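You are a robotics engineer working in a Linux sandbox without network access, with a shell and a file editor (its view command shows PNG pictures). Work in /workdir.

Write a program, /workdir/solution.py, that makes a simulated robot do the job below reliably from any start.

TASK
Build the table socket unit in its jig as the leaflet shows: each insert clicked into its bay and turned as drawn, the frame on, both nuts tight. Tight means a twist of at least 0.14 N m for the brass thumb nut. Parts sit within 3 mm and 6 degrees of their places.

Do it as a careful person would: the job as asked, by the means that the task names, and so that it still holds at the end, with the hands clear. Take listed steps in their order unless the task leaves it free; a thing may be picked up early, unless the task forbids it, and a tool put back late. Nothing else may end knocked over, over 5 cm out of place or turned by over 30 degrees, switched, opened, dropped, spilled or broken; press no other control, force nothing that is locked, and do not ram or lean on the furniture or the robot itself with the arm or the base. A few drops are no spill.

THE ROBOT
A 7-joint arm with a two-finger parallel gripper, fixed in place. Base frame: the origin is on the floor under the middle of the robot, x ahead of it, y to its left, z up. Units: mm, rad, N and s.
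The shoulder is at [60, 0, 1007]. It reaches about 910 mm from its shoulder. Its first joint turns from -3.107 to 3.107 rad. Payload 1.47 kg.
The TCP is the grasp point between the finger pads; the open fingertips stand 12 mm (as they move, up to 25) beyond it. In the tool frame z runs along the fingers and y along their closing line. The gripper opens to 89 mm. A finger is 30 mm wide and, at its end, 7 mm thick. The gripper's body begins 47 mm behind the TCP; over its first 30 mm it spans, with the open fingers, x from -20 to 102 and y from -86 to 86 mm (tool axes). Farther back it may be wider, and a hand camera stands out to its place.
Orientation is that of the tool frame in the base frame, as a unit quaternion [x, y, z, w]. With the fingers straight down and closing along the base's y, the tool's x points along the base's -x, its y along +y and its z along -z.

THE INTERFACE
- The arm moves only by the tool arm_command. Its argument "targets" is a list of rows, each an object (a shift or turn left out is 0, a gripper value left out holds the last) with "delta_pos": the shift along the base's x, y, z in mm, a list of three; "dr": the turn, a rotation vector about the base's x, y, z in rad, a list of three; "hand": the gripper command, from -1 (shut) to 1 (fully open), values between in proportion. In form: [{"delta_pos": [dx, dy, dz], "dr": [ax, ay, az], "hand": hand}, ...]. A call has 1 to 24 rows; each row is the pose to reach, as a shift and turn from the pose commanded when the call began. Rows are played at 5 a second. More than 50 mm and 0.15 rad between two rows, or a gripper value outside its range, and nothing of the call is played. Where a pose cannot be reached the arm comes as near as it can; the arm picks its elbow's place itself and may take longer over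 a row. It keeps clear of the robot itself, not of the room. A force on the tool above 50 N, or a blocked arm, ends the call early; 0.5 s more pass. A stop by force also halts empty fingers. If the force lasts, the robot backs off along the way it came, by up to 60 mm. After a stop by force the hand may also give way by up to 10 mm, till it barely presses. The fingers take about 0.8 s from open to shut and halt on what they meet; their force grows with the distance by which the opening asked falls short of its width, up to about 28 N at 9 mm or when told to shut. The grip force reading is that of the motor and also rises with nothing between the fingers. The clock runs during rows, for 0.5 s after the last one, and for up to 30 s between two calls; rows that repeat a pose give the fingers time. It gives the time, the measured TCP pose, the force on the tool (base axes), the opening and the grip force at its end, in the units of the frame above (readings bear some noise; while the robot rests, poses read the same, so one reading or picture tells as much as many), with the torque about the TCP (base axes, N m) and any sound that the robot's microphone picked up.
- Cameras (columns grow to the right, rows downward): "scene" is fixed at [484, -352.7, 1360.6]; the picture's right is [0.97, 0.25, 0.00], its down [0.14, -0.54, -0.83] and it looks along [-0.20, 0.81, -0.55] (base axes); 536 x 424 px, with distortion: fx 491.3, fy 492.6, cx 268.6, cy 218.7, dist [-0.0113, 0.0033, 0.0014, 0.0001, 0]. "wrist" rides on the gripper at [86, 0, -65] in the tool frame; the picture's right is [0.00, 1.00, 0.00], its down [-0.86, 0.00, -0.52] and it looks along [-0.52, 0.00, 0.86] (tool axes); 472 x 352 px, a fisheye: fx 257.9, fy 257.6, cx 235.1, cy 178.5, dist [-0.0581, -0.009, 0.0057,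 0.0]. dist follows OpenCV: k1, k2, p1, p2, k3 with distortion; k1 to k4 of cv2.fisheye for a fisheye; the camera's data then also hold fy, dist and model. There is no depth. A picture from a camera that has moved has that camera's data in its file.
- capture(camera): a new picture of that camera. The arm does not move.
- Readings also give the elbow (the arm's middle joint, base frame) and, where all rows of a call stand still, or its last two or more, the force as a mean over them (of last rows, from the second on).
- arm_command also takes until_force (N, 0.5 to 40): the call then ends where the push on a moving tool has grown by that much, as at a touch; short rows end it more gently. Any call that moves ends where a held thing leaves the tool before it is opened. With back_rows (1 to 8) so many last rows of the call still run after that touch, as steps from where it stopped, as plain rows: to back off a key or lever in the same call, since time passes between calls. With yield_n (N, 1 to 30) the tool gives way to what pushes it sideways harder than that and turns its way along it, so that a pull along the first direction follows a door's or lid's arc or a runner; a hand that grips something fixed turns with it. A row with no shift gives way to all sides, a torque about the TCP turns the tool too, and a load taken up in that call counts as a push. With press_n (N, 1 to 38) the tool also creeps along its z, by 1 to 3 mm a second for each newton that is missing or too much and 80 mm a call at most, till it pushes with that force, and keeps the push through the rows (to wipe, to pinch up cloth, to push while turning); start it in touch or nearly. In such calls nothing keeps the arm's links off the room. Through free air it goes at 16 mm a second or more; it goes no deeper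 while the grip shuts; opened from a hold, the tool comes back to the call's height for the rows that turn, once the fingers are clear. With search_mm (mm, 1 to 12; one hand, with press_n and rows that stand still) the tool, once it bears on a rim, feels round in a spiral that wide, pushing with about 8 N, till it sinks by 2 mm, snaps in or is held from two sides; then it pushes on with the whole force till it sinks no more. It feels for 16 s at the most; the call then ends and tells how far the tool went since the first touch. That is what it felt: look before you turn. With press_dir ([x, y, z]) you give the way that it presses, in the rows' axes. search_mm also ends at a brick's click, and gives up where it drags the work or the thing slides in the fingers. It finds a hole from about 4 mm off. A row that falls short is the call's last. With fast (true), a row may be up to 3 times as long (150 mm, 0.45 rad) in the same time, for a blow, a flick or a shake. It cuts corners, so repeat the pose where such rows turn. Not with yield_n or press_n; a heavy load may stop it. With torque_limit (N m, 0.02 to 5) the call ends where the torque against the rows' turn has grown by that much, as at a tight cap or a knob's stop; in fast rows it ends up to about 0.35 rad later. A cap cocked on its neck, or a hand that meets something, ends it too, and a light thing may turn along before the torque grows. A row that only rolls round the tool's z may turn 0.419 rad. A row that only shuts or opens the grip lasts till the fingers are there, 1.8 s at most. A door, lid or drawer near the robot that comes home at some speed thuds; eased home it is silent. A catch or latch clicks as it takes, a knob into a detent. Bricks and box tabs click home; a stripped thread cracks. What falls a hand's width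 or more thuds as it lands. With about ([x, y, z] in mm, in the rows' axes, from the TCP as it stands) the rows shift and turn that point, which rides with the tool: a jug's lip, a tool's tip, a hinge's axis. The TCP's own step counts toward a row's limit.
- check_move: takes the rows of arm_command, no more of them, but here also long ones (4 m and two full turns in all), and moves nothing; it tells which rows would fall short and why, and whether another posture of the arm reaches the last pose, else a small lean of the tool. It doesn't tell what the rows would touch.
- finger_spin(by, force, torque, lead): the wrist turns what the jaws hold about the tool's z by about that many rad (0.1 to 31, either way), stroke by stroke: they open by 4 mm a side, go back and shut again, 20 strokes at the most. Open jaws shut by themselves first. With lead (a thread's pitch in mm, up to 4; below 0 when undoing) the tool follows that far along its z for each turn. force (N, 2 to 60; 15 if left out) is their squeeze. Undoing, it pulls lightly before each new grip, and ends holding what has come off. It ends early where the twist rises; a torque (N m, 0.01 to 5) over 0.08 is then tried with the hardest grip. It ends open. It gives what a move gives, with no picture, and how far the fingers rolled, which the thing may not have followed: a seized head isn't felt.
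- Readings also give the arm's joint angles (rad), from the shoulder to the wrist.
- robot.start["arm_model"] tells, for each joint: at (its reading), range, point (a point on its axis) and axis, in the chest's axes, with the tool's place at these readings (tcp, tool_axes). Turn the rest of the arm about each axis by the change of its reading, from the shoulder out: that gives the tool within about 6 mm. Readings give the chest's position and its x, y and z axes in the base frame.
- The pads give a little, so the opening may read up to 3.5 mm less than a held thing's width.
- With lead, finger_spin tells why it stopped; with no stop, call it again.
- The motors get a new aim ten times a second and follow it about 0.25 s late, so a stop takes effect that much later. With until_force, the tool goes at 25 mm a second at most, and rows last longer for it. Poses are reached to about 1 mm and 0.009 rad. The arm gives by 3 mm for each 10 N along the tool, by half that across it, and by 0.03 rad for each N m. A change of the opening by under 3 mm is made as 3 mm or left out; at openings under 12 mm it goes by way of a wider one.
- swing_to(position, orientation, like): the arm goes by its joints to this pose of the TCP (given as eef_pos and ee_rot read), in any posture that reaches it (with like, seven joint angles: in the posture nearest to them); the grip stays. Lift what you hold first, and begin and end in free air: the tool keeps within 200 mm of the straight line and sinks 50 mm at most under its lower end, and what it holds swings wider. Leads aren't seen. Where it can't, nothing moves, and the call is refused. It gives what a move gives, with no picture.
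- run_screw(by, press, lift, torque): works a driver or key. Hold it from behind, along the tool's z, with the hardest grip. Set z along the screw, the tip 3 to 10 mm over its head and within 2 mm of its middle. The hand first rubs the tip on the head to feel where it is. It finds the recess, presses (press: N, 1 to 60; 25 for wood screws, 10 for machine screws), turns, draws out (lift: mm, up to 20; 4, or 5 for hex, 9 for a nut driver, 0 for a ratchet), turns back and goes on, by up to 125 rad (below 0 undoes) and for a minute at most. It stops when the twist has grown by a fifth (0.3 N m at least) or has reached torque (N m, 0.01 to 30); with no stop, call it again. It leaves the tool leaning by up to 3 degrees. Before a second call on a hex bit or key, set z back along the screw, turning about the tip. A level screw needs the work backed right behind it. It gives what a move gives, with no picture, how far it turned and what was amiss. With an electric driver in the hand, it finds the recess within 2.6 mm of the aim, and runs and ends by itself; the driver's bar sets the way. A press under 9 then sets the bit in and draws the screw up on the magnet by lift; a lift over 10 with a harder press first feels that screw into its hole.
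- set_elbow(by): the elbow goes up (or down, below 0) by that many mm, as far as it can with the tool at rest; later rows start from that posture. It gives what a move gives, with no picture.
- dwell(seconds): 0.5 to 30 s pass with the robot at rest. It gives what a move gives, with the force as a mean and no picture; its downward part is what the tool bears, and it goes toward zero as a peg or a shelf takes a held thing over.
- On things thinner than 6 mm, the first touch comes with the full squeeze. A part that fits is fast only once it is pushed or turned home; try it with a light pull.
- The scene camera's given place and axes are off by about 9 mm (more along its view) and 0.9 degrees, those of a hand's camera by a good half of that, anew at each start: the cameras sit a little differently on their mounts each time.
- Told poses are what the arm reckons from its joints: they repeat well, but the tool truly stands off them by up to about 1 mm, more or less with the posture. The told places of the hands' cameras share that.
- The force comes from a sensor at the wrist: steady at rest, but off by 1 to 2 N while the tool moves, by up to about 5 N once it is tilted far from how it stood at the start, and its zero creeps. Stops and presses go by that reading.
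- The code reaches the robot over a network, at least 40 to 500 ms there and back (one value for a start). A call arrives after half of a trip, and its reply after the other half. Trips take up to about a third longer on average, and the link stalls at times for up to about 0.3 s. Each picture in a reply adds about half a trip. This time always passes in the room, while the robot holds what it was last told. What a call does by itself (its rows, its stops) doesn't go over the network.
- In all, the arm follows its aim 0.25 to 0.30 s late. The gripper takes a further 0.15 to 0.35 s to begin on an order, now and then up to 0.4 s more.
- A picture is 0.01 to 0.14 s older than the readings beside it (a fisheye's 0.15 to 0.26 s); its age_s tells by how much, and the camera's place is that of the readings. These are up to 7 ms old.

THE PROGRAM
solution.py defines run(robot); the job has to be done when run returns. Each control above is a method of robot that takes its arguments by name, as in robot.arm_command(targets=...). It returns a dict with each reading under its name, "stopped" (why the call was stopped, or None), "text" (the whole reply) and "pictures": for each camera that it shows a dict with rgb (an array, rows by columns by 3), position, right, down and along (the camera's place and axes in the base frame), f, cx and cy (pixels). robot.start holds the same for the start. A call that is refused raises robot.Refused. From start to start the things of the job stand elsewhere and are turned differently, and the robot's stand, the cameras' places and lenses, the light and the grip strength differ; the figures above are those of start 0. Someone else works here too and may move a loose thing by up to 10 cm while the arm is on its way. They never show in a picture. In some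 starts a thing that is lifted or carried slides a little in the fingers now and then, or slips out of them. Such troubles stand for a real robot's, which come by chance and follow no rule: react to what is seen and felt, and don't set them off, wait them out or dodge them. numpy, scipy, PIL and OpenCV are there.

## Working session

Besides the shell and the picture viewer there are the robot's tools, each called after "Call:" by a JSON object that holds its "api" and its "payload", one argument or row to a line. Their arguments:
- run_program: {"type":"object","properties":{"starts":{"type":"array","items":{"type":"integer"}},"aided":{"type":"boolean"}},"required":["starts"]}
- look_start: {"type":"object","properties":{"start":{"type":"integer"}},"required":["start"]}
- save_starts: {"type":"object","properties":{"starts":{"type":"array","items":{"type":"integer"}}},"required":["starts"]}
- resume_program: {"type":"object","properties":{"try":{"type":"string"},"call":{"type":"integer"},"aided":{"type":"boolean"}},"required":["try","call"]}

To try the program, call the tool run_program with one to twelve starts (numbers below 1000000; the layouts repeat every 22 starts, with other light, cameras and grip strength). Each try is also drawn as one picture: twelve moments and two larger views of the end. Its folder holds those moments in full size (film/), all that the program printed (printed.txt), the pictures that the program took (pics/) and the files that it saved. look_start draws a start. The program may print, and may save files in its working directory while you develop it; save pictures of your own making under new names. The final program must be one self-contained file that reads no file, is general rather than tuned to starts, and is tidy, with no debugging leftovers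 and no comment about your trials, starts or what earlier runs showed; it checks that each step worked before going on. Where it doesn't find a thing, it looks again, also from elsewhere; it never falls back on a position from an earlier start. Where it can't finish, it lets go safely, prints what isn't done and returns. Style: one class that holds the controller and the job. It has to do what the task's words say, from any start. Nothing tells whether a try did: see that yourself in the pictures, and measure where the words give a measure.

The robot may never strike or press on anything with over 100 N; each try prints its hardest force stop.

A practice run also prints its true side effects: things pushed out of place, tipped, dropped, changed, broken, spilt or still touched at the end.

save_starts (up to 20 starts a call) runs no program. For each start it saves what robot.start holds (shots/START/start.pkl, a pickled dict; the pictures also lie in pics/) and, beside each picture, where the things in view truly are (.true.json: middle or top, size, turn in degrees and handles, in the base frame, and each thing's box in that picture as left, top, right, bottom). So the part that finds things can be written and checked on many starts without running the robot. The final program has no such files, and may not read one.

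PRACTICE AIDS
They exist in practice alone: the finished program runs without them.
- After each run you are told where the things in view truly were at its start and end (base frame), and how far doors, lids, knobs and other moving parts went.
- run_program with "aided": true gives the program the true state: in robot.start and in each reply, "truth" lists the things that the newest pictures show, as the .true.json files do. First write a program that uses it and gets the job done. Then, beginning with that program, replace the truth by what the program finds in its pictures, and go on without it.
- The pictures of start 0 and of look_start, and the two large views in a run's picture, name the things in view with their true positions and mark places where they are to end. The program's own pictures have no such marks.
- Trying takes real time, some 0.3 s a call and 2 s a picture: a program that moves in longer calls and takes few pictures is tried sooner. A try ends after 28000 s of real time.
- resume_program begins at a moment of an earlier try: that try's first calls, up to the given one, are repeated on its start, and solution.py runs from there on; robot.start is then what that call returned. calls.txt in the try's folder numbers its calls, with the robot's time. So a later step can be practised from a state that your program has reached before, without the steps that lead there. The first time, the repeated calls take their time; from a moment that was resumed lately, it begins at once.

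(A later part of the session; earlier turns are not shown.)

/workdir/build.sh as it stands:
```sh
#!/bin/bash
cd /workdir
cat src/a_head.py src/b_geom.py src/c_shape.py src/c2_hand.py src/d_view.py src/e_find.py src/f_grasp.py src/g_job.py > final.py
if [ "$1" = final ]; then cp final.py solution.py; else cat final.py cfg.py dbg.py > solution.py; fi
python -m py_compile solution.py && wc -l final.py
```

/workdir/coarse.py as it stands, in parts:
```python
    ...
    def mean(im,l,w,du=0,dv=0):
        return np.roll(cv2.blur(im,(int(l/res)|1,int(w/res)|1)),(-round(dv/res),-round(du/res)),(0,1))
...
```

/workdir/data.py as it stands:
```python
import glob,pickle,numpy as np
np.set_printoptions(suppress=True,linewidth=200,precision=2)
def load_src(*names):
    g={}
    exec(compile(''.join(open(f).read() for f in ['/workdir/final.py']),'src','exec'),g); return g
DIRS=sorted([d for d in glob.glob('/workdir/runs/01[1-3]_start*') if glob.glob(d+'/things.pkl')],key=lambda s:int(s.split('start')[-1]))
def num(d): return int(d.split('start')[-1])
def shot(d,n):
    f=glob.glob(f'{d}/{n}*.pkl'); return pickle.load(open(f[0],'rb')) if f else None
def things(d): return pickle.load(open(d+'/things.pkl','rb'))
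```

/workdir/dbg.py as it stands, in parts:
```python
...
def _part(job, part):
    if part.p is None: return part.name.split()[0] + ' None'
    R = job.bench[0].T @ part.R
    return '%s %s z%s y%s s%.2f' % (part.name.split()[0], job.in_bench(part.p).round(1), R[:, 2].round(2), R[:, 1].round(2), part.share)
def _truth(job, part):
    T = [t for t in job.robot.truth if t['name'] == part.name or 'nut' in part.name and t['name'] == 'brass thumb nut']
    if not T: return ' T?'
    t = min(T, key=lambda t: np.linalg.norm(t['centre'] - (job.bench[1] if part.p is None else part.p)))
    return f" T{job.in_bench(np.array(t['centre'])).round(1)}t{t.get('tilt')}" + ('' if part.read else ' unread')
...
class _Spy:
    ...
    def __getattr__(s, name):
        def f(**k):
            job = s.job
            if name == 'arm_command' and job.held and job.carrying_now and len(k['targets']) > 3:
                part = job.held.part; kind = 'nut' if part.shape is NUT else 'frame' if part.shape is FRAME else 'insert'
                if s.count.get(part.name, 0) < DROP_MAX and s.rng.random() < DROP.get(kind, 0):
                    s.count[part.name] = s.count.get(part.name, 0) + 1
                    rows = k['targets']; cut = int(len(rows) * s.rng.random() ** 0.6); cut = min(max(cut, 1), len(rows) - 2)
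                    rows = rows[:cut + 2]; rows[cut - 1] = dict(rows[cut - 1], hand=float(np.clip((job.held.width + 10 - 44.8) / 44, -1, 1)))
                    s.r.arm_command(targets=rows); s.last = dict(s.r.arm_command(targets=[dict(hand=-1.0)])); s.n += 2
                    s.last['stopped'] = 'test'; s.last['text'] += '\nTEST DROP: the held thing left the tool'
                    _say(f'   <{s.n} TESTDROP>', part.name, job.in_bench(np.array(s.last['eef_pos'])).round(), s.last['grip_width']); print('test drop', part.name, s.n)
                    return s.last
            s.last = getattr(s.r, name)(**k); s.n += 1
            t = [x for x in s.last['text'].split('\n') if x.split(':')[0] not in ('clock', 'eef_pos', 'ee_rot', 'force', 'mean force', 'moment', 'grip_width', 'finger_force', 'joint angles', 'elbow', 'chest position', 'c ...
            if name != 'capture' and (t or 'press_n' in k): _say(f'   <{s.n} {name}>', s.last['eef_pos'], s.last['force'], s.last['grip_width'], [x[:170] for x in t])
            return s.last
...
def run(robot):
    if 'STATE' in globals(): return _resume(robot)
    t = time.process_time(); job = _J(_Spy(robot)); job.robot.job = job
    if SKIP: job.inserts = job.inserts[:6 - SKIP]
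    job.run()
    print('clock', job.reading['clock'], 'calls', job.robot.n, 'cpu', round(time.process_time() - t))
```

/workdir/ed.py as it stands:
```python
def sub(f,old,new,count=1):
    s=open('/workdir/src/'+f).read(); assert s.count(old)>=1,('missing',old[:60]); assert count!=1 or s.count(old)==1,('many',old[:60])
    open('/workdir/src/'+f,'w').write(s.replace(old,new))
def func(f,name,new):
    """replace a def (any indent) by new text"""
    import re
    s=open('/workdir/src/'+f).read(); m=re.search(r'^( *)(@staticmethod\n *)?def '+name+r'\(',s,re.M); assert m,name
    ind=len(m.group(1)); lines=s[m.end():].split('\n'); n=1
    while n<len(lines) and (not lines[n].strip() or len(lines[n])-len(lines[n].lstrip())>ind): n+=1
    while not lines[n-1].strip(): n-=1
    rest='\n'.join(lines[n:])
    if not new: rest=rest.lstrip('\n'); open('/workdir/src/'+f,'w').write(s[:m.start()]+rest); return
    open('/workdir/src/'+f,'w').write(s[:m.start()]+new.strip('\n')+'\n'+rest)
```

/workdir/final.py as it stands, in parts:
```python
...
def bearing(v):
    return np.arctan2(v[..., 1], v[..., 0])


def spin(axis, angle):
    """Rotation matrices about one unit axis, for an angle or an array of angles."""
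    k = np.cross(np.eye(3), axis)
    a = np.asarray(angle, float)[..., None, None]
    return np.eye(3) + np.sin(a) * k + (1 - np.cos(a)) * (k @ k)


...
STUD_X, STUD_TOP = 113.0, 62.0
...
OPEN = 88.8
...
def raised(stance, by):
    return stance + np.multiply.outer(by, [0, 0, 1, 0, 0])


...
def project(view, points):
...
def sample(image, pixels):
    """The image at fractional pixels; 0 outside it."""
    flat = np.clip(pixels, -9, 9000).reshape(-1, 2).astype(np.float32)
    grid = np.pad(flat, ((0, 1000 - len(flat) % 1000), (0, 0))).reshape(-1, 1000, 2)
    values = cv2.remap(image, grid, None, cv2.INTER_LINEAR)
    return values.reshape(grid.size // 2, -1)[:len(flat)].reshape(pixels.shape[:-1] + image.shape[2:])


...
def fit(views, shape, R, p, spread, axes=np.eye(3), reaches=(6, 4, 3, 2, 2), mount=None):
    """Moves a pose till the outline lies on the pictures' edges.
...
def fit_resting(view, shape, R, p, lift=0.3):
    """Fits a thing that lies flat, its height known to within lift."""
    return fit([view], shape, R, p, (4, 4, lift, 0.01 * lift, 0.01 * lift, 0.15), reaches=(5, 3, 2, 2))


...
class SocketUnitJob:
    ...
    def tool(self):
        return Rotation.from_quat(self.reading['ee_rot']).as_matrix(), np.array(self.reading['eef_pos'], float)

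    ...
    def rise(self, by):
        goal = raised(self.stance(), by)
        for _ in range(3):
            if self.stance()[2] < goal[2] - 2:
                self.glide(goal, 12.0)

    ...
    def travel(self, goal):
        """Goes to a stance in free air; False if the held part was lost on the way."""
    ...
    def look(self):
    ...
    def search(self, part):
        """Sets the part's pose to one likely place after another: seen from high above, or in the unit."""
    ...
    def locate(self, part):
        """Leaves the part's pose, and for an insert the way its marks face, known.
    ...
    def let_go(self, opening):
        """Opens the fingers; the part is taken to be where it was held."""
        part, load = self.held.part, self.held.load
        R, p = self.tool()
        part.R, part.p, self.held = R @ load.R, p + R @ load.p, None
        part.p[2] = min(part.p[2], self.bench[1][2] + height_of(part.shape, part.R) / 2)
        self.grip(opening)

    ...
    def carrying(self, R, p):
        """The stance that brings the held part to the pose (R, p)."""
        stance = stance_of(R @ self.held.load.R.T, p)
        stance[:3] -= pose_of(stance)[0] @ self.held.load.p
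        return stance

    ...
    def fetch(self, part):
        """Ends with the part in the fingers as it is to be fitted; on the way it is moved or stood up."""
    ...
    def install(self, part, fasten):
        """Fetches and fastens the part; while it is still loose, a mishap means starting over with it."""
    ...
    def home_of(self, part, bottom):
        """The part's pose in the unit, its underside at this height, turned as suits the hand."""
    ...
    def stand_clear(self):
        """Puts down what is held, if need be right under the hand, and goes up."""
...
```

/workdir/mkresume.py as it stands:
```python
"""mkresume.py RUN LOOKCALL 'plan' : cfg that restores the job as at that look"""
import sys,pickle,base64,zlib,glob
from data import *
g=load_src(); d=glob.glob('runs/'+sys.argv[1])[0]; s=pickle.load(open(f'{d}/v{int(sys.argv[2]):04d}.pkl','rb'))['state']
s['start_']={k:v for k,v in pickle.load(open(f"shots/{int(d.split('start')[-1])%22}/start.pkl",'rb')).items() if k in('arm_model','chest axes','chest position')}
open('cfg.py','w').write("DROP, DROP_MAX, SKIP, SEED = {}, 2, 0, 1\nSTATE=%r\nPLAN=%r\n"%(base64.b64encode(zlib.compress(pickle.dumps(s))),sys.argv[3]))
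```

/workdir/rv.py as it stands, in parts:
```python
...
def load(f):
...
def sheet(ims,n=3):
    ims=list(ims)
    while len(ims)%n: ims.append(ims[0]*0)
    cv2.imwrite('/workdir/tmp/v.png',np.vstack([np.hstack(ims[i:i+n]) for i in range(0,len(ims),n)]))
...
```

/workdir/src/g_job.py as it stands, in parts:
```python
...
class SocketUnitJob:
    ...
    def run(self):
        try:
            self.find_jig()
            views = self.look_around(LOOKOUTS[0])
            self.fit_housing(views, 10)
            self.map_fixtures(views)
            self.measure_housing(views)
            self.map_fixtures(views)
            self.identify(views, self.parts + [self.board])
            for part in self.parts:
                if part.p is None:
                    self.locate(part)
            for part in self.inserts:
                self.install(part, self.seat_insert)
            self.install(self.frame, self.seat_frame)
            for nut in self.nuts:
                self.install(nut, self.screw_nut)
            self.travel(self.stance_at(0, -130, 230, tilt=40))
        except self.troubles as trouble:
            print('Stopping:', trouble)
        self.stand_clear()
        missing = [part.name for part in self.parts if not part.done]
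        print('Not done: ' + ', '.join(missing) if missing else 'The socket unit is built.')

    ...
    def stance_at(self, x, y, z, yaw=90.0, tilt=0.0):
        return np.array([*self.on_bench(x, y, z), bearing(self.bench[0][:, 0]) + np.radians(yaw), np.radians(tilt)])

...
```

```bash
cd /workdir && grep -E "pick face|set_down|left the|thud|locate face" runs/037_start220/log.txt | sed -E 's/^ +//; s/ at\(.*//; s/-> None face//; s/ +/ /g' | cut -c1-130
```

```text
[3 t722] locate face [ 35.9 -103.7 6. ] z[-0. 0. 1.] y[-0.11 -0.99 0. ] s0.95 T[ 36.5 -103.5 5.4]t0
[10 t740] pick face fit(52.8 -105.6 23.8|-6.4 0.0)o68 -> True
[28 t784] locate face [ 11.4 -91.1 6. ] z[-0. 0. 1.] y[ 0.06 -1. 0. ] s0.96 T[ 11.1 -90.7 5.4]t180
[33 t805] locate face [ 11.3 -90.8 6.1] z[0. 0. 1.] y[ 0.06 -1. 0. ] s0.96 T[ 11.1 -90.7 5.4]t180
[40 t822] pick face shift(-99.6 -97.1 28.1|93.2 0.0)o46 -> True
[49 t839] set_down 0.00 -> None
[52 t843] locate face [ -0.2 -120.1 6. ] z[0. 0. 1.] y[-0.06 1. -0. ] s0.96 T?
[55 t853] pick face fit(-17.1 -121.2 24.0|-176.6 0.0)o74 -> False
[58 t860] locate face [ 0.4 -119.9 6. ] z[-0. -0. -1.] y[ 0.06 -1. 0. ] s0.96 T?
[65 t878] pick face shift(-110.4 -126.5 28.0|93.4 0.0)o46 -> True
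[74 t896] set_down 0.00 -> None
[77 t900] locate face [ -39.4 -120.6 6.1] z[-0. -0. -1.] y[ 0.06 -1. 0. ] s0.96 T[ -40. -120.1 5.4]t180
[85 t921] pick face shift(-150.3 -125.6 35.4|-86.5 -35.0)o46 -> True
[97 t951] set_down 0.96 -> None
[100 t956] locate face [-180.9 -100.8 28.3] z[0.83 0.56 0. ] y[-0.01 0. 1. ] s0.85 T[-180.6 -100.3 28.4]t90
[108 t975] pick face shift(-98.5 -179.1 33.3|34.3 -35.0)o46 -> True
[117 t994] set_down 0.96 -> None
[120 t1000] locate face [-179. -120. 5.9] z[0. 0. 1.] y[-0.65 -0.76 0. ] s0.95 T[-180. -119.4 5.4]t0
[127 t1019] pick face fit(-191.9 -108.9 24.0|139.4 0.0)o74 -> True
[145 t1061] locate face [ -2.3 -96.9 6. ] z[0. 0. 1.] y[ 0.1 1. -0. ] s0.92 T[ -3.1 -96.3 5.4]t180
[148 t1081] locate face [ -2.1 -96.5 5.9] z[-0. 0. 1.] y[ 0.1 1. -0. ] s0.97 T[ -3.1 -96.3 5.4]t180
[155 t1098] pick face shift(-112.6 -85.8 27.8|84.5 0.0)o46 -> True
[164 t1115] set_down 0.00 -> None
[167 t1119] locate face [ 0.2 -119.2 6.1] z[-0. 0.01 1. ] y[ 0.09 1. -0.01] s0.97 T[ 0.3 -119.6 5.4]t180
[171 t1131] pick face fit(-16.7 -117.7 23.9|174.9 0.0)o74 -> False
[174 t1138] locate face [ 0.5 -119.8 5.9] z[ 0. -0.01 -1. ] y[-0.09 -1. 0.01] s0.97 T[ 0.3 -119.6 5.4]t180
[182 t1158] pick face shift(-110.3 -112.3 32.0|-95.1 -35.0)o46 -> True
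[192 t1180] set_down 0.95 -> None
[195 t1185] locate face [-159.2 -178.8 28.4] z[-0.57 -0.82 0. ] y[ 0. -0. 1.] s0.83 T[-159.8 -178.2 28.4]t90
[202 t1203] pick face shift(-81.3 -261.3 32.4|-124.4 -35.0)o46 -> True
[211 t1223] set_down 0.96 -> None
[215 t1229] locate face [-160. -179.4 6. ] z[-0. -0. 1.] y[0.75 0.66 0. ] s0.91 T[-159.8 -178.2 5.4]t0
[222 t1248] pick face fit(-171.3 -166.6 24.0|131.5 0.0)o74 -> True
[238 t1285] locate face [ 3.6 -90.2 6. ] z[0. 0. 1.] y[-0. -1. 0.] s0.92 T[ 3.3 -89.9 5.4]t180
[241 t1306] locate face [ 3.5 -89.6 6.1] z[0. 0. 1.] y[-0. -1. 0.] s0.96 T[ 3.3 -89.9 5.4]t180
[248 t1323] pick face shift(-107.5 -89.1 28.0|89.8 0.0)o46 -> True
[257 t1340] set_down 0.00 -> None
[260 t1344] locate face [ -0.3 -119.3 6. ] z[-0. 0. 1.] y[ 0. 1. -0.] s0.96 T[ -0.4 -118.9 5.4]t180
[263 t1354] pick face fit(-17.3 -119.3 24.1|180.0 0.0)o74 -> False
[266 t1361] locate face [ -0.1 -119.2 6. ] z[-0. -0. -1.] y[-0. -1. 0.] s0.97 T[ -0.4 -118.9 5.4]t180
[273 t1378] pick face shift(-111.1 -119.0 28.0|89.9 0.0)o46 -> True
[282 t1395] set_down 0.00 -> None
[285 t1399] locate face [ -19.8 -118.2 6. ] z[-0. -0. -1.] y[-0. 1. -0.] s0.96 T[ -19.5 -118.1 5.4]t180
[293 t1420] pick face shift(-130.8 -120.5 32.4|-90.0 -35.0)o46 -> True
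[302 t1441] set_down 0.96 -> None
[305 t1446] locate face [-139.9 -179.4 28.4] z[-0.49 -0.87 0. ] y[-0. -0. -1.] s0.87 T[-140. -179.7 28.4]t90
[313 t1472] pick face shift(-249.6 -147.9 30.9|60.7 55.0)o46 -> True
[322 t1490] set_down -0.61 -> None
[325 t1495] locate face [-138.9 -139.1 6. ] z[-0. 0. 1.] y[-0.01 1. -0. ] s0.91 T[-139.8 -138.7 5.4]t0
[332 t1514] pick face fit(-155.9 -139.2 24.1|-179.6 0.0)o74 -> True
[350 t1558] locate face [ 23.2 -77.1 6. ] z[-0. -0. 1.] y[ 0.09 -1. -0. ] s0.91 T[ 22.5 -76.6 8.4]t4
[353 t1583] locate face [ 22.1 -78.8 5.9] z[-0. -0. 1.] y[ 0.09 -1. -0. ] s0.77 T[ 22.5 -76.6 8.4]t4
[360 t1600] pick face shift(-88.5 -88.7 27.8|95.1 0.0)o46 -> True
[369 t1617] set_down -0.00 -> None
[372 t1621] locate face [ 20.7 -138. 5.9] z[-0. 0. 1.] y[ 0.17 0.99 -0. ] s0.93 T[ 20. -138.1 5.4]t0
[379 t1640] pick face fit(3.9 -135.1 23.9|170.1 0.0)o74 -> True
[397 t1678] locate face [ 9. -97.5 6. ] z[-0. 0. 1.] y[ 0.04 -1. 0. ] s0.92 T[ 8.9 -97. 5.4]t180
[401 t1701] locate face [ 9.3 -97.1 5.9] z[0. 0. 1.] y[-0.04 1. -0. ] s0.97 T[ 8.9 -97. 5.4]t180
[408 t1718] pick face shift(-101.7 -101.1 27.9|92.0 0.0)o46 -> True
[417 t1735] set_down 0.00 -> None
[420 t1740] locate face [ -0.1 -120.2 6.1] z[0. 0. 1.] y[-0.04 1. -0. ] s0.96 T?
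[423 t1749] pick face fit(-17.1 -120.8 24.1|-177.8 0.0)o74 -> False
[426 t1756] locate face [ -0.1 -120.3 6. ] z[-0. -0. -1.] y[ 0.04 -1. 0. ] s0.96 T?
[433 t1774] pick face shift(-111.0 -124.4 28.1|92.1 0.0)o46 -> True
[442 t1792] set_down 0.00 -> None
[445 t1796] locate face [ -39.4 -120.4 6. ] z[-0. -0. -1.] y[-0.04 1. -0. ] s0.98 T[ -40. -120.1 5.4]t180
[453 t1817] pick face shift(-150.2 -127.2 32.3|-87.7 -35.0)o46 -> True
[462 t1837] set_down 0.96 -> None
[465 t1844] locate face [ -40.1 -180.3 28.4] z[ 0.05 -1. 0.01] y[ 0. -0.01 -1. ] s0.85 T[ -39.6 -180.2 28.4]t90
[472 t1862] pick face shift(-149.9 -209.5 40.9|-87.3 -35.0)o46 -> True
[481 t1881] set_down 0.95 -> None
[484 t1886] locate face [ -59.6 -179.8 5.8] z[ 0. -0. 1.] y[ 0.04 -1. -0. ] s0.97 T[ -59.4 -178.7 5.4]t0
[491 t1904] pick face fit(-76.6 -180.5 23.9|-177.6 0.0)o74 -> True
```

```bash
cd /workdir && cat > tmp/plan_fd.txt <<'E'
rng = np.random.default_rng(SD)
for k in range(7):
    y, a = round(rng.uniform(-55, 25 if k % 3 else 60)), round(rng.normal() * 12)
    try:
        job.fetch(face)
        if not job.held: print('fell home'); break
        tl = [t.get('tilt') for t in job.robot.truth if t['name'] == 'face frame']
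        st = raised(job.carrying(*job.home_of(face, STUD_TOP)), 15.0); st[:3] += job.bench[0] @ [rng.normal() * 15, y, 0]; st[3] += np.radians(a)
        if job.travel(st):
            face.doubtful = True; job.let_go(OPEN); job.rise(60)
        job.locate(face); print('held tilt', tl, 'drop', y, a, _part(job, face)[5:], _truth(job, face))
    except job.troubles as e:
        print('FAILED', e); break
else:
    job.install(face, job.seat_frame)
job.stand_clear(); job.look(); print(_truth(job, face))
E
python mkresume.py 033_start212 375 "SD=1
$(cat tmp/plan_fd.txt)" && ./build.sh
```

```text
1715 final.py
```

Call:
{"api": "resume_program", "payload": {
  "try": "033_start212",
  "call": 375,
  "aided": true
}}

```text
start 212: the program ran to its end; ended at 2994 s after 879 calls; force stops 0; side effects: none; picture: runs/038_start212/film.png
truly, at the start (base frame, mm): face frame middle [294.0, 512.0, 746.0], turned -48.0 degrees; white mains insert middle [203.0, 693.0, 756.0], turned -17.0 degrees; black charging insert middle [495.0, 283.0, 751.0], turned 92.0 degrees; blue network insert middle [140.0, 522.0, 751.0], turned -54.0 degrees; yellow video insert middle [230.0, 440.0, 751.0], turned 72.0 degrees; green audio insert middle [137.0, 608.0, 751.0], turned 71.0 degrees; red mains insert middle [403.0, 296.0, 756.0], turned 176.0 degrees; brass thumb nut middle [569.0, 494.0, 747.0], turned 113.0 degrees; brass thumb nut middle [616.0, 245.0, 747.0], turned -119.0 degrees; socket housing middle [400.0, 527.0, 773.0], turned -45.0 degrees
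truly, at the end (base frame, mm): face frame middle [400.0, 526.0, 785.0], turned 135.0 degrees; white mains insert middle [348.0, 578.0, 775.0], turned -45.0 degrees; black charging insert middle [374.0, 553.0, 775.0], turned -45.0 degrees; blue network insert middle [391.0, 536.0, 775.0], turned -45.0 degrees; yellow video insert middle [408.0, 518.0, 775.0], turned -45.0 degrees; green audio insert middle [426.0, 501.0, 775.0], turned -45.0 degrees; red mains insert middle [451.0, 476.0, 775.0], turned -45.0 degrees; brass thumb nut middle [426.0, 354.0, 747.0], turned 112.0 degrees; brass thumb nut middle [616.0, 245.0, 747.0], turned -119.0 degrees; socket housing middle [400.0, 527.0, 773.0], turned -45.0 degrees; nut board middle [594.0, 375.0, 747.0], turned -45.0 degrees; leaflet middle [435.0, 755.0, 873.0], turned -35.0 degrees
held tilt [0] drop 4 10 [ 7.3 48.7 24.6] z[0.   0.73 0.68] y[ 0.    0.68 -0.73] s0.71  T[ 7.6 49.1 25.1]t47
held tilt [0] drop 21 11 [ 0.3 45.  26.2] z[0.   0.78 0.63] y[ 0.    0.63 -0.78] s0.69  T[ 0.6 44.9 27.1]t52
held tilt [0] drop 11 7 [-0.1 55.6 29. ] z[-0.01  1.   -0.  ] y[0. 0. 1.] s0.61  T[ 0.6 56.2 29.1]t90
held tilt [0] drop -52 0 [  5.9 -64.8  13.5] z[ 0.   -0.22  0.98] y[0.03 0.98 0.22] s0.80  T[  5.9 -64.   14.1]t14
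held tilt [0] drop -29 -2 [ -9.  -91.8   6. ] z[0. 0. 1.] y[-0.04 -1.    0.  ] s0.90  T[ -9.1 -91.5   6.1]t180
held tilt [0] drop -19 0 [ -5.9 -91.1   6. ] z[-0.  0.  1.] y[-0.04  1.   -0.  ] s0.87  T[ -5.5 -90.8   6.1]t180
held tilt [0] drop -32 -3 [ -1.5 -89.9   6. ] z[-0.  0.  1.] y[-0.03  1.   -0.  ] s0.92  T[ -1.3 -89.4   6.1]t180
face frame: fitted
 T[ 1.1  0.4 45.1]t0
```

```bash
cd /workdir && python mkresume.py 033_start218 404 "SD=2
$(cat tmp/plan_fd.txt)" && ./build.sh
```

```text
1715 final.py
```

Call:
{"api": "resume_program", "payload": {
  "try": "033_start218",
  "call": 404,
  "aided": true
}}

```text
start 218: the program ran to its end; ended at 2151 s after 533 calls; force stops 0; side effects: none; picture: runs/039_start218/film.png
truly, at the start (base frame, mm): face frame middle [255.0, 376.0, 746.0], turned -44.0 degrees; white mains insert middle [122.0, 640.0, 756.0], turned 56.0 degrees; black charging insert middle [511.0, 483.0, 751.0], turned -4.0 degrees; blue network insert middle [460.0, 530.0, 751.0], turned -10.0 degrees; yellow video insert middle [184.0, 682.0, 751.0], turned 37.0 degrees; green audio insert middle [142.0, 561.0, 751.0], turned 4.0 degrees; red mains insert middle [439.0, 324.0, 756.0], turned 84.0 degrees; brass thumb nut middle [356.0, 398.0, 747.0], turned 77.0 degrees; brass thumb nut middle [385.0, 239.0, 747.0], turned -62.0 degrees; socket housing middle [364.0, 491.0, 773.0], turned -45.0 degrees; nut board middle [559.0, 339.0, 747.0], turned -45.0 degrees
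truly, at the end (base frame, mm): face frame middle [364.0, 492.0, 785.0], turned 135.0 degrees; white mains insert middle [313.0, 542.0, 775.0], turned 135.0 degrees; black charging insert middle [338.0, 517.0, 775.0], turned -45.0 degrees; blue network insert middle [356.0, 500.0, 775.0], turned -45.0 degrees; yellow video insert middle [373.0, 482.0, 775.0], turned -45.0 degrees; green audio insert middle [390.0, 465.0, 775.0], turned -45.0 degrees; red mains insert middle [415.0, 440.0, 775.0], turned 135.0 degrees; brass thumb nut middle [338.0, 379.0, 747.0], turned 60.0 degrees; brass thumb nut middle [385.0, 239.0, 747.0], turned -62.0 degrees; socket housing middle [364.0, 491.0, 773.0], turned -45.0 degrees; nut board middle [559.0, 339.0, 747.0], turned -45.0 degrees; leaflet middle [478.0, 739.0, 873.0], turned -48.0 degrees
held tilt [0] drop -25 -6 [ -5.5 -42.8  28.8] z[ 0.   -0.86  0.51] y[-0.    0.51  0.86] s0.74  T[ -5.3 -42.4  28. ]t60
held tilt [0] drop -48 22 [ 29.3 -70.5   9.3] z[-0.   -0.07  1.  ] y[0.05 1.   0.07] s0.91  T[ 29.3 -70.    9. ]t4
held tilt [0] drop -40 9 [ 16.2 -44.8  27.7] z[ 0.   -0.81  0.59] y[-0.   -0.59 -0.81] s0.81  T[ 16.6 -44.5  27. ]t55
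held tilt [0] drop 21 12 [-15.9  49.6  25.6] z[0.   0.71 0.71] y[ 0.   -0.71  0.71] s0.73  T[-15.9  50.3  25. ]t46
held tilt [0] drop -20 -10 [  0.8 -89.2   6. ] z[-0.  0.  1.] y[-0.04 -1.    0.  ] s0.90  T[  1.  -88.3   6. ]t180
held tilt [0] drop -4 7 [ -8.1 -58.   15.4] z[ 0.   -0.28  0.96] y[-0.    0.96  0.28] s0.72  T[ -8.2 -57.9  14. ]t17
held tilt [0] drop -10 -11 [  3.6 -50.4  25.1] z[ 0.   -0.71  0.71] y[-0.   -0.71 -0.71] s0.80  T[  3.8 -50.2  25. ]t46
face frame: fitted
 T[-0.3  0.7 45. ]t0
```

```bash
cd /workdir && cat > t_sym.py <<'E'
from rv import *
import re,sys,__main__
class Refused(Exception): pass
__main__.Refused=Refused
acc={}
for d in sorted(glob.glob('runs/032*')+glob.glob('runs/033*')):
    L=open(d+'/log.txt').read().split('\n'); last=None
    for l in L:
        m=re.search(r'\[(\d+)\] look',l)
        if m: last=int(m.group(1))
        m=re.search(r'pick (red|white) fit.*True',l)
        if m:
            job,v,tr=load(f'{d}/v{last:04d}.pkl'); q=job.by[m.group(1)]
            t=[t for t in tr or [] if t['name']==q.name]
            if not t or t[0].get('tilt',0)>5: continue
            R,p,s=fit_resting(v,q.shape,q.R,q.p)
            toolx=job.tool()[0][:,0]
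            if R[:,0]@toolx<0: R=R@spin(Z,np.pi)
            cls=int(np.cos(np.radians(t[0]['yaw'])-bearing(R[:,0]))>0)
            xs=np.arange(-28,28,.14); P=p+xs[None,:,None]*R[:,0]+xs[:,None,None]*R[:,1]+16*R[:,2]
            im=sample(v.rgb.astype(np.float32),project(v,P))[...,::-1]; im=im/im.mean()*110
            acc.setdefault((m.group(1),cls),[]).append(im)
ims=[]
for c in ('red','white'):
    a,b=(np.mean(acc[c,k],0) for k in (0,1)); print(c,len(acc[c,0]),len(acc[c,1]))
    ims+=[np.clip(x,0,255).astype(np.uint8) for x in (a,b,128+3*(a-b))]
sheet(ims,3)
E
python t_sym.py
```

```text
red 10 15
white 19 9
```

View /workdir/tmp/v.png

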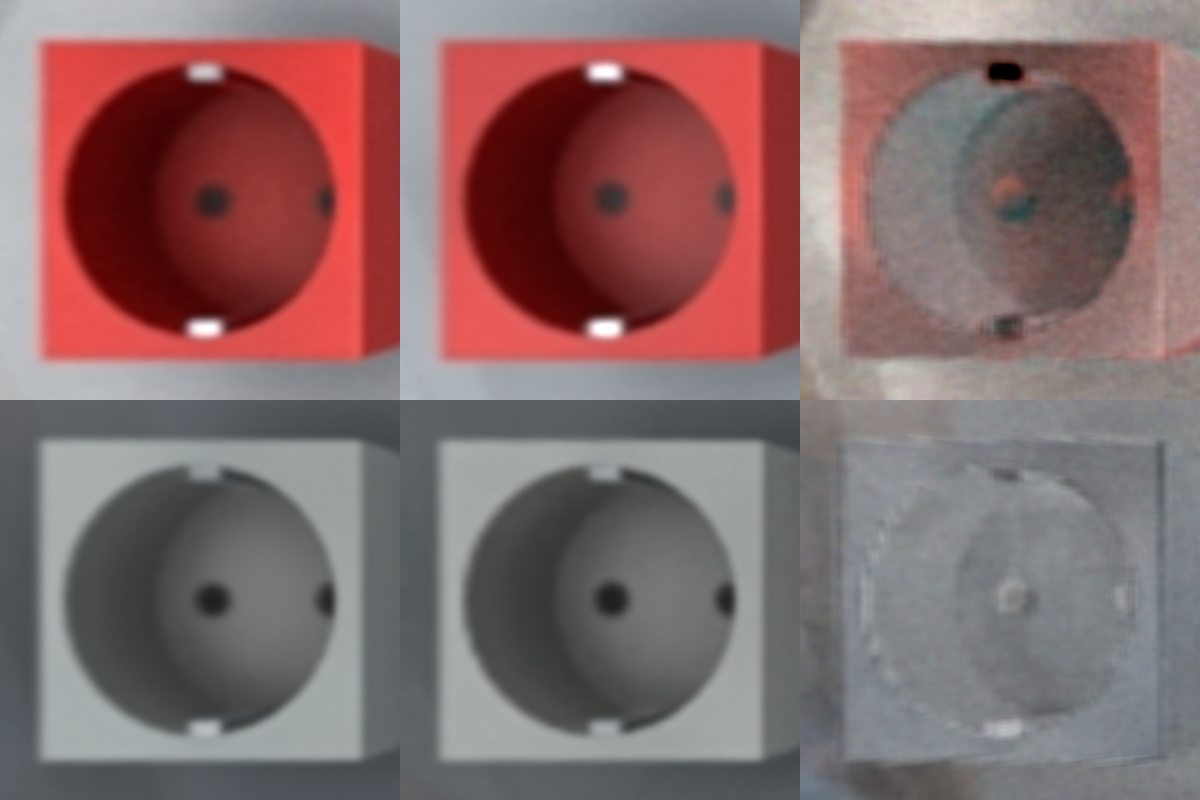

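```bash
cd /workdir && python - <<'E'
from ed import *
sub('g_job.py',"self.travel(self.stance_at(0, -130, 230, tilt=40))","self.travel(self.stance_at(0, -130, 280, tilt=31))")
s=open('dbg.py').read()
s=s.replace("""    print('clock', job""","""    job.look(); print('tilts', [(t['name'][:4], t.get('tilt')) for t in job.robot.truth if t.get('tilt')], 'seen', len(job.robot.truth))
    print('clock', job""")
s=s.replace("print('test drop', part.name, s.n)","pass")
s+='''
import builtins
def print(*a, **k):
    t = ' '.join(map(str, a))
    if t.endswith('fitted') or t.endswith('anew'): return
    builtins.print(t.replace(': slipped from the fingers', ' slip').replace(' insert', ''), **k)
'''
open('dbg.py','w').write(s)
E
echo "DROP, DROP_MAX, SKIP, SEED = dict(nut=0.4, frame=0.4, insert=0.25), 1, 0, 5" > cfg.py; ./build.sh
```

```text
1715 final.py
```

Call:
{"api": "run_program", "payload": {
  "starts": [300,301,302,303,304,305,306,307,308,309,310],
  "aided": true
}}

```text
start 300: the program ran to its end; ended at 1822 s after 728 calls; force stops 0; side effects: none; picture: runs/040_start300/film.png
truly, at the start (base frame, mm): face frame middle [294.0, 512.0, 746.0], turned -48.0 degrees; white mains insert middle [203.0, 693.0, 756.0], turned -17.0 degrees; black charging insert middle [495.0, 283.0, 751.0], turned 92.0 degrees; blue network insert middle [140.0, 522.0, 751.0], turned -54.0 degrees; yellow video insert middle [230.0, 440.0, 751.0], turned 72.0 degrees; green audio insert middle [137.0, 608.0, 751.0], turned 71.0 degrees; red mains insert middle [403.0, 296.0, 756.0], turned 176.0 degrees; brass thumb nut middle [569.0, 494.0, 747.0], turned 113.0 degrees; brass thumb nut middle [616.0, 245.0, 747.0], turned -119.0 degrees; socket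 housing middle [400.0, 527.0, 773.0], turned -45.0 degrees; nut board middle [594.0, 375.0, 747.0], turned -45.0 degrees
truly, at the end (base frame, mm): face frame middle [399.0, 528.0, 785.0], turned 135.0 degrees; white mains insert middle [348.0, 578.0, 775.0], turned -45.0 degrees; black charging insert middle [373.0, 553.0, 775.0], turned -45.0 degrees; blue network insert middle [390.0, 536.0, 775.0], turned -45.0 degrees; yellow video insert middle [408.0, 518.0, 775.0], turned -45.0 degrees; green audio insert middle [425.0, 501.0, 775.0], turned -45.0 degrees; red mains insert middle [450.0, 476.0, 775.0], turned -45.0 degrees; brass thumb nut middle [478.0, 448.0, 798.0], turned 129.0 degrees; brass thumb nut middle [320.0, 606.0, 798.0], turned -35.0 degrees; socket housing middle [399.0, 527.0, 773.0], turned -45.0 degrees; leaflet middle [435.0, 755.0, 873.0], turned -35.0 degrees; nut board middle [594.0, 375.0, 747.0], turned -45.0 degrees
white mains slip
blue network slip
black charging slip
green audio slip
face frame slip
left thumb nut slip
right thumb nut slip
The socket unit is built.
tilts [] seen 12
clock 1822.0 calls 728 cpu 208

start 301: the program ran to its end; ended at 2329 s after 940 calls; force stops 0; side effects: none; picture: runs/040_start301/film.png
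truly, at the start (base frame, mm): face frame middle [343.0, 357.0, 746.0], turned -54.0 degrees; white mains insert middle [430.0, 552.0, 756.0], turned 82.0 degrees; black charging insert middle [513.0, 254.0, 751.0], turned 7.0 degrees; blue network insert middle [167.0, 550.0, 751.0], turned -12.0 degrees; yellow video insert middle [257.0, 622.0, 751.0], turned 135.0 degrees; green audio insert middle [291.0, 714.0, 751.0], turned 4.0 degrees; red mains insert middle [428.0, 164.0, 756.0], turned -54.0 degrees; brass thumb nut middle [645.0, 420.0, 747.0], turned 26.0 degrees; brass thumb nut middle [531.0, 465.0, 747.0], turned 135.0 degrees; nut board middle [594.0, 304.0, 747.0], turned -45.0 degrees; socket housing middle [400.0, 456.0, 773.0], turned -45.0 degrees
truly, at the end (base frame, mm): face frame middle [399.0, 456.0, 785.0], turned 135.0 degrees; white mains insert middle [348.0, 507.0, 775.0], turned 135.0 degrees; black charging insert middle [373.0, 482.0, 775.0], turned -45.0 degrees; blue network insert middle [391.0, 464.0, 775.0], turned -45.0 degrees; yellow video insert middle [408.0, 447.0, 775.0], turned -45.0 degrees; green audio insert middle [425.0, 430.0, 775.0], turned -45.0 degrees; red mains insert middle [451.0, 405.0, 775.0], turned 135.0 degrees; brass thumb nut middle [479.0, 377.0, 798.0], turned -94.0 degrees; brass thumb nut middle [320.0, 535.0, 798.0], turned 155.0 degrees; socket housing middle [399.0, 456.0, 773.0], turned -45.0 degrees; nut board middle [594.0, 304.0, 747.0], turned -45.0 degrees; leaflet middle [541.0, 674.0, 873.0], turned -43.0 degrees
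white mains slip
blue network slip
black charging slip
black charging slip
green audio slip
green audio slip
face frame slip
face frame slip
left thumb nut slip
right thumb nut slip
right thumb nut slip
right thumb nut slip
right thumb nut slip
The socket unit is built.
tilts [] seen 12
clock 2329.0 calls 940 cpu 315

start 302: the program ran to its end; ended at 2234 s after 851 calls; force stops 0; side effects: none; picture: runs/040_start302/film.png
truly, at the start (base frame, mm): face frame middle [242.0, 385.0, 746.0], turned -46.0 degrees; white mains insert middle [-76.0, 615.0, 756.0], turned -107.0 degrees; black charging insert middle [343.0, 209.0, 751.0], turned 2.0 degrees; blue network insert middle [71.0, 621.0, 751.0], turned 61.0 degrees; yellow video insert middle [54.0, 709.0, 751.0], turned 155.0 degrees; green audio insert middle [1.0, 583.0, 751.0], turned -80.0 degrees; red mains insert middle [236.0, 253.0, 756.0], turned 16.0 degrees; brass thumb nut middle [444.0, 379.0, 749.0], turned 152.0 degrees; brass thumb nut middle [397.0, 498.0, 747.0], turned -32.0 degrees; socket housing middle [293.0, 491.0, 773.0], turned -45.0 degrees; nut board middle [453.0, 339.0, 747.0], turned -22.0 degrees; leaflet middle [406.0, 737.0, 873.0], turned -43.0 degrees
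truly, at the end (base frame, mm): face frame middle [294.0, 491.0, 785.0], turned -45.0 degrees; white mains insert middle [242.0, 542.0, 775.0], turned -45.0 degrees; black charging insert middle [268.0, 517.0, 775.0], turned -45.0 degrees; blue network insert middle [285.0, 500.0, 775.0], turned -45.0 degrees; yellow video insert middle [302.0, 482.0, 775.0], turned -45.0 degrees; green audio insert middle [320.0, 465.0, 775.0], turned -45.0 degrees; red mains insert middle [345.0, 440.0, 775.0], turned -45.0 degrees; brass thumb nut middle [373.0, 412.0, 798.0], turned -51.0 degrees; brass thumb nut middle [214.0, 570.0, 798.0], turned -65.0 degrees; socket housing middle [294.0, 491.0, 773.0], turned -45.0 degrees; nut board middle [452.0, 339.0, 747.0], turned -22.0 degrees; leaflet middle [406.0, 737.0, 873.0], turned -43.0 degrees
blue network slip
black charging slip
green audio slip
yellow video slip
right thumb nut slip
The socket unit is built.
tilts [] seen 12
clock 2233.2 calls 851 cpu 272

start 303: the program ran to its end; ended at 1778 s after 646 calls; force stops 0; side effects: none; picture: runs/040_start303/film.png
truly, at the start (base frame, mm): face frame middle [339.0, 286.0, 746.0], turned -41.0 degrees; white mains insert middle [163.0, 462.0, 756.0], turned -42.0 degrees; black charging insert middle [698.0, 365.0, 751.0], turned 21.0 degrees; blue network insert middle [454.0, 466.0, 751.0], turned 129.0 degrees; yellow video insert middle [277.0, 226.0, 751.0], turned 86.0 degrees; green audio insert middle [379.0, 529.0, 751.0], turned -97.0 degrees; red mains insert middle [517.0, 393.0, 756.0], turned 113.0 degrees; brass thumb nut middle [551.0, 89.0, 747.0], turned -15.0 degrees; brass thumb nut middle [562.0, 178.0, 747.0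], turned 112.0 degrees; socket housing middle [400.0, 385.0, 773.0], turned -45.0 degrees
truly, at the end (base frame, mm): face frame middle [399.0, 386.0, 785.0], turned 135.0 degrees; white mains insert middle [348.0, 437.0, 775.0], turned -45.0 degrees; black charging insert middle [373.0, 411.0, 775.0], turned -45.0 degrees; blue network insert middle [391.0, 394.0, 775.0], turned -45.0 degrees; yellow video insert middle [408.0, 377.0, 775.0], turned -45.0 degrees; green audio insert middle [425.0, 359.0, 775.0], turned -45.0 degrees; red mains insert middle [451.0, 334.0, 775.0], turned 135.0 degrees; brass thumb nut middle [478.0, 306.0, 798.0], turned -158.0 degrees; brass thumb nut middle [320.0, 465.0, 798.0], turned 117.0 degrees; socket housing middle [399.0, 385.0, 773.0], turned -45.0 degrees; nut board middle [594.0, 233.0, 747.0], turned -45.0 degrees; leaflet middle [525.0, 606.0, 873.0], turned -42.0 degrees
blue network slip
black charging slip
green audio slip
yellow video slip
right thumb nut slip
The socket unit is built.
tilts [] seen 12
clock 1777.1 calls 646 cpu 158

start 304: the program ran to its end; ended at 2063 s after 735 calls; force stops 0; side effects: none; picture: runs/040_start304/film.png
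truly, at the start (base frame, mm): face frame middle [292.0, 345.0, 746.0], turned -68.0 degrees; white mains insert middle [278.0, 636.0, 756.0], turned -14.0 degrees; black charging insert middle [637.0, 191.0, 751.0], turned 105.0 degrees; blue network insert middle [123.0, 616.0, 751.0], turned -143.0 degrees; yellow video insert middle [378.0, 642.0, 751.0], turned 116.0 degrees; green audio insert middle [455.0, 577.0, 751.0], turned 152.0 degrees; red mains insert middle [611.0, 113.0, 756.0], turned -13.0 degrees; brass thumb nut middle [660.0, 400.0, 747.0], turned 54.0 degrees; brass thumb nut middle [530.0, 222.0, 747.0], turned 82.0 degrees; socket housing middle [400.0, 456.0, 773.0], turned -45.0 degrees
truly, at the end (base frame, mm): face frame middle [399.0, 456.0, 785.0], turned -45.0 degrees; white mains insert middle [348.0, 507.0, 775.0], turned 135.0 degrees; black charging insert middle [374.0, 482.0, 775.0], turned -45.0 degrees; blue network insert middle [391.0, 464.0, 775.0], turned -45.0 degrees; yellow video insert middle [408.0, 447.0, 775.0], turned -45.0 degrees; green audio insert middle [426.0, 430.0, 775.0], turned -45.0 degrees; red mains insert middle [451.0, 404.0, 775.0], turned 135.0 degrees; brass thumb nut middle [479.0, 376.0, 798.0], turned 37.0 degrees; brass thumb nut middle [320.0, 535.0, 798.0], turned -175.0 degrees; socket housing middle [400.0, 456.0, 773.0], turned -45.0 degrees; nut board middle [594.0, 304.0, 747.0], turned -45.0 degrees; leaflet middle [540.0, 698.0, 873.0], turned -43.0 degrees
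white mains slip
blue network slip
black charging slip
green audio slip
left thumb nut slip
left thumb nut slip
right thumb nut slip
The socket unit is built.
tilts [] seen 12
clock 2062.1 calls 735 cpu 197

start 305: the program ran to its end; ended at 1714 s after 684 calls; force stops 0; side effects: none; picture: runs/040_start305/film.png
truly, at the start (base frame, mm): face frame middle [585.0, 64.0, 746.0], turned -93.0 degrees; white mains insert middle [712.0, 348.0, 756.0], turned 73.0 degrees; black charging insert middle [515.0, 31.0, 751.0], turned 9.0 degrees; blue network insert middle [512.0, 232.0, 751.0], turned -12.0 degrees; yellow video insert middle [801.0, 342.0, 751.0], turned 0.0 degrees; green audio insert middle [624.0, 304.0, 751.0], turned -110.0 degrees; red mains insert middle [576.0, -127.0, 756.0], turned -163.0 degrees; brass thumb nut middle [658.0, -154.0, 747.0], turned 18.0 degrees; brass thumb nut middle [550.0, -210.0, 747.0], turned 171.0 degrees; nut board middle [735.0, -155.0, 747.0], turned -90.0 degrees; socket housing middle [705.0, 90.0, 773.0], turned -90.0 degrees
truly, at the end (base frame, mm): face frame middle [705.0, 91.0, 785.0], turned 90.0 degrees; white mains insert middle [705.0, 163.0, 775.0], turned -90.0 degrees; black charging insert middle [705.0, 127.0, 775.0], turned -90.0 degrees; blue network insert middle [705.0, 103.0, 775.0], turned -90.0 degrees; yellow video insert middle [705.0, 78.0, 775.0], turned -90.0 degrees; green audio insert middle [705.0, 54.0, 775.0], turned -90.0 degrees; red mains insert middle [705.0, 18.0, 775.0], turned -90.0 degrees; brass thumb nut middle [705.0, 203.0, 798.0], turned -51.0 degrees; brass thumb nut middle [705.0, -21.0, 798.0], turned 96.0 degrees; socket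 housing middle [705.0, 91.0, 773.0], turned -90.0 degrees; nut board middle [735.0, -155.0, 747.0], turned -90.0 degrees; leaflet middle [954.0, 29.0, 873.0], turned -82.0 degrees
white mains slip
blue network slip
black charging slip
green audio slip
face frame slip
left thumb nut slip
right thumb nut slip
The socket unit is built.
tilts [] seen 12
clock 1713.7 calls 684 cpu 188

start 306: the program ran to its end; ended at 2069 s after 855 calls; force stops 0; side effects: none; picture: runs/040_start306/film.png
truly, at the start (base frame, mm): face frame middle [255.0, 376.0, 746.0], turned -44.0 degrees; white mains insert middle [122.0, 640.0, 756.0], turned 56.0 degrees; black charging insert middle [511.0, 483.0, 751.0], turned -4.0 degrees; blue network insert middle [460.0, 530.0, 751.0], turned -10.0 degrees; yellow video insert middle [184.0, 682.0, 751.0], turned 37.0 degrees; green audio insert middle [142.0, 561.0, 751.0], turned 4.0 degrees; red mains insert middle [439.0, 324.0, 756.0], turned 84.0 degrees; brass thumb nut middle [356.0, 398.0, 747.0], turned 77.0 degrees; brass thumb nut middle [385.0, 239.0, 747.0], turned -62.0 degrees; socket housing middle [364.0, 491.0, 773.0], turned -45.0 degrees
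truly, at the end (base frame, mm): face frame middle [364.0, 492.0, 785.0], turned -45.0 degrees; white mains insert middle [313.0, 542.0, 775.0], turned 135.0 degrees; black charging insert middle [338.0, 517.0, 775.0], turned -45.0 degrees; blue network insert middle [356.0, 500.0, 775.0], turned -45.0 degrees; yellow video insert middle [373.0, 482.0, 775.0], turned -45.0 degrees; green audio insert middle [390.0, 465.0, 775.0], turned -45.0 degrees; red mains insert middle [415.0, 440.0, 775.0], turned -45.0 degrees; brass thumb nut middle [443.0, 412.0, 798.0], turned 85.0 degrees; brass thumb nut middle [285.0, 570.0, 798.0], turned -84.0 degrees; socket housing middle [364.0, 491.0, 773.0], turned -45.0 degrees; nut board middle [559.0, 339.0, 747.0], turned -45.0 degrees; leaflet middle [478.0, 739.0, 873.0], turned -48.0 degrees
white mains slip
blue network slip
black charging slip
green audio slip
face frame slip
left thumb nut slip
right thumb nut slip
The socket unit is built.
tilts [] seen 12
clock 2068.7 calls 855 cpu 235

start 307: the program ran to its end; ended at 2659 s after 1012 calls; force stops 0; side effects: none; picture: runs/040_start307/film.png
truly, at the start (base frame, mm): face frame middle [278.0, 360.0, 746.0], turned 125.0 degrees; white mains insert middle [47.0, 577.0, 756.0], turned 16.0 degrees; black charging insert middle [434.0, 152.0, 751.0], turned 76.0 degrees; blue network insert middle [350.0, 415.0, 751.0], turned -139.0 degrees; yellow video insert middle [197.0, 755.0, 751.0], turned -133.0 degrees; green audio insert middle [113.0, 467.0, 751.0], turned 159.0 degrees; red mains insert middle [671.0, 359.0, 756.0], turned -159.0 degrees; brass thumb nut middle [636.0, 134.0, 747.0], turned -110.0 degrees; brass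 thumb nut middle [473.0, 581.0, 747.0], turned -7.0 degrees; leaking brown cell middle [760.0, 53.0, 762.0], turned -45.0 degrees; cell rest middle [760.0, 53.0, 750.0], turned -45.0 degrees; nut board middle [594.0, 304.0, 747.0], turned -45.0 degrees
truly, at the end (base frame, mm): face frame middle [399.0, 457.0, 785.0], turned 135.0 degrees; white mains insert middle [348.0, 508.0, 775.0], turned 135.0 degrees; black charging insert middle [373.0, 483.0, 775.0], turned -45.0 degrees; blue network insert middle [391.0, 465.0, 775.0], turned -45.0 degrees; yellow video insert middle [408.0, 448.0, 775.0], turned -45.0 degrees; green audio insert middle [425.0, 431.0, 775.0], turned -45.0 degrees; red mains insert middle [451.0, 405.0, 775.0], turned -45.0 degrees; brass thumb nut middle [479.0, 377.0, 798.0], turned -23.0 degrees; brass thumb nut middle [320.0, 536.0, 798.0], turned 95.0 degrees; socket housing middle [399.0, 457.0, 773.0], turned -45.0 degrees; nut board middle [594.0, 304.0, 747.0], turned -45.0 degrees
red mains slip
white mains slip
blue network slip
black charging slip
Starting over: it found no way there; nothing moved
yellow video slip
face frame slip
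left thumb nut slip
The socket unit is built.
tilts [] seen 11
clock 2658.5 calls 1011 cpu 270

start 308: the program ran to its end; ended at 6 s after 4 calls; force stops 0; side effects: none; picture: runs/040_start308/film.png
truly, at the start (base frame, mm): face frame middle [317.0, 392.0, 746.0], turned -51.0 degrees; white mains insert middle [381.0, 590.0, 756.0], turned -27.0 degrees; black charging insert middle [433.0, 212.0, 751.0], turned 129.0 degrees; blue network insert middle [145.0, 591.0, 751.0], turned 77.0 degrees; yellow video insert middle [107.0, 484.0, 751.0], turned 145.0 degrees; green audio insert middle [243.0, 669.0, 751.0], turned -10.0 degrees; red mains insert middle [618.0, 213.0, 756.0], turned 65.0 degrees; brass thumb nut middle [473.0, 504.0, 747.0], turned 134.0 degrees; brass thumb nut middle [511.0, 310.0, 747.0], turned -140.0 degrees
truly, at the end (base frame, mm): face frame middle [317.0, 392.0, 746.0], turned -51.0 degrees; white mains insert middle [381.0, 590.0, 756.0], turned -27.0 degrees; black charging insert middle [433.0, 212.0, 751.0], turned 129.0 degrees; blue network insert middle [145.0, 591.0, 751.0], turned 77.0 degrees; yellow video insert middle [107.0, 484.0, 751.0], turned 145.0 degrees; green audio insert middle [243.0, 669.0, 751.0], turned -10.0 degrees; red mains insert middle [618.0, 213.0, 756.0], turned 65.0 degrees; brass thumb nut middle [473.0, 504.0, 747.0], turned 134.0 degrees; brass thumb nut middle [511.0, 310.0, 747.0], turned -140.0 degrees
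Stopping: there is no clear way for the hand
Not done: red mains, white mains, blue network, black charging, green audio, yellow video, face frame, left thumb nut, right thumb nut
tilts [('blac', 90), ('blue', 90), ('yell', 90), ('gree', 90)] seen 9
clock 5.3 calls 4 cpu 2

start 309: the program ran to its end; ended at 1867 s after 657 calls; force stops 0; side effects: none; picture: runs/040_start309/film.png
truly, at the start (base frame, mm): face frame middle [347.0, 188.0, 746.0], turned 130.0 degrees; white mains insert middle [386.0, 283.0, 756.0], turned -121.0 degrees; black charging insert middle [581.0, 126.0, 751.0], turned 44.0 degrees; blue network insert middle [343.0, 638.0, 751.0], turned 74.0 degrees; yellow video insert middle [392.0, 551.0, 751.0], turned -33.0 degrees; green audio insert middle [536.0, 389.0, 751.0], turned -140.0 degrees; red mains insert middle [620.0, 306.0, 756.0], turned -110.0 degrees; brass thumb nut middle [510.0, 24.0, 747.0], turned 3.0 degrees; brass thumb nut middle [705.0, 236.0, 747.0], turned 135.0 degrees; socket housing middle [470.0, 315.0, 773.0], turned -45.0 degrees
truly, at the end (base frame, mm): face frame middle [471.0, 315.0, 785.0], turned 135.0 degrees; white mains insert middle [419.0, 366.0, 775.0], turned -45.0 degrees; black charging insert middle [444.0, 340.0, 775.0], turned -45.0 degrees; blue network insert middle [462.0, 323.0, 775.0], turned -45.0 degrees; yellow video insert middle [479.0, 306.0, 775.0], turned -45.0 degrees; green audio insert middle [496.0, 288.0, 775.0], turned -45.0 degrees; red mains insert middle [522.0, 263.0, 775.0], turned -45.0 degrees; brass thumb nut middle [391.0, 394.0, 798.0], turned -114.0 degrees; brass thumb nut middle [549.0, 235.0, 798.0], turned 89.0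 degrees; socket housing middle [470.0, 314.0, 773.0], turned -45.0 degrees; nut board middle [665.0, 163.0, 747.0], turned -45.0 degrees; leaflet middle [738.0, 398.0, 873.0], turned -43.0 degrees
blue network slip
black charging slip
green audio slip
yellow video slip
face frame slip
right thumb nut slip
The socket unit is built.
tilts [] seen 12
clock 1865.9 calls 657 cpu 177

start 310: the program ran to its end; ended at 2504 s after 955 calls; force stops 0; side effects: none; picture: runs/040_start310/film.png
truly, at the start (base frame, mm): face frame middle [492.0, 168.0, 746.0], turned -93.0 degrees; white mains insert middle [645.0, 372.0, 756.0], turned 171.0 degrees; black charging insert middle [477.0, -174.0, 751.0], turned 167.0 degrees; blue network insert middle [740.0, 357.0, 751.0], turned -25.0 degrees; yellow video insert middle [737.0, 473.0, 751.0], turned -122.0 degrees; green audio insert middle [542.0, 352.0, 751.0], turned 125.0 degrees; red mains insert middle [550.0, -108.0, 756.0], turned 159.0 degrees; brass thumb nut middle [722.0, 150.0, 747.0], turned 28.0 degrees; brass thumb nut middle [729.0, 62.0, 747.0], turned -171.0 degrees; nut board middle [685.0, -105.0, 747.0], turned -90.0 degrees; leaking brown cell middle [625.0, -400.0, 762.0], turned -90.0 degrees; cell rest middle [625.0, -400.0, 750.0], turned -90.0 degrees
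truly, at the end (base frame, mm): face frame middle [655.0, 141.0, 785.0], turned -90.0 degrees; white mains insert middle [655.0, 213.0, 775.0], turned 90.0 degrees; black charging insert middle [655.0, 177.0, 775.0], turned -90.0 degrees; blue network insert middle [655.0, 153.0, 775.0], turned -90.0 degrees; yellow video insert middle [655.0, 128.0, 775.0], turned -90.0 degrees; green audio insert middle [655.0, 104.0, 775.0], turned -90.0 degrees; red mains insert middle [655.0, 68.0, 775.0], turned -90.0 degrees; brass thumb nut middle [655.0, 252.0, 798.0], turned -40.0 degrees; brass thumb nut middle [655.0, 28.0, 798.0], turned 131.0 degrees; socket housing middle [655.0, 140.0, 773.0], turned -90.0 degrees; nut board middle [685.0, -105.0, 747.0], turned -90.0 degrees; leaflet middle [911.0, 231.0, 873.0], turned -91.0 degrees
white mains slip
white mains slip
blue network slip
black charging slip
green audio slip
green audio slip
yellow video slip
yellow video slip
face frame slip
left thumb nut slip
left thumb nut slip
The socket unit is built.
tilts [] seen 12
clock 2503.4 calls 955 cpu 269
```

```bash
cd /workdir; cat runs/040_start308/log.txt | cut -c1-250; cat runs/040_start308/calls.txt; ls runs/040_start308 runs/040_start308/pics
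```

```text
[4] look
1 1.7 s arm_command
2 3.9 s arm_command
3 5.3 s dwell
4 5.6 s capture
runs/040_start308:
calls.txt
film
film.png
log.txt
pics
printed.txt
solution.py
v0004.pkl

runs/040_start308/pics:
000_scene.json
000_scene.png
000_wrist.json
000_wrist.png
005_wrist.json
005_wrist.png
```

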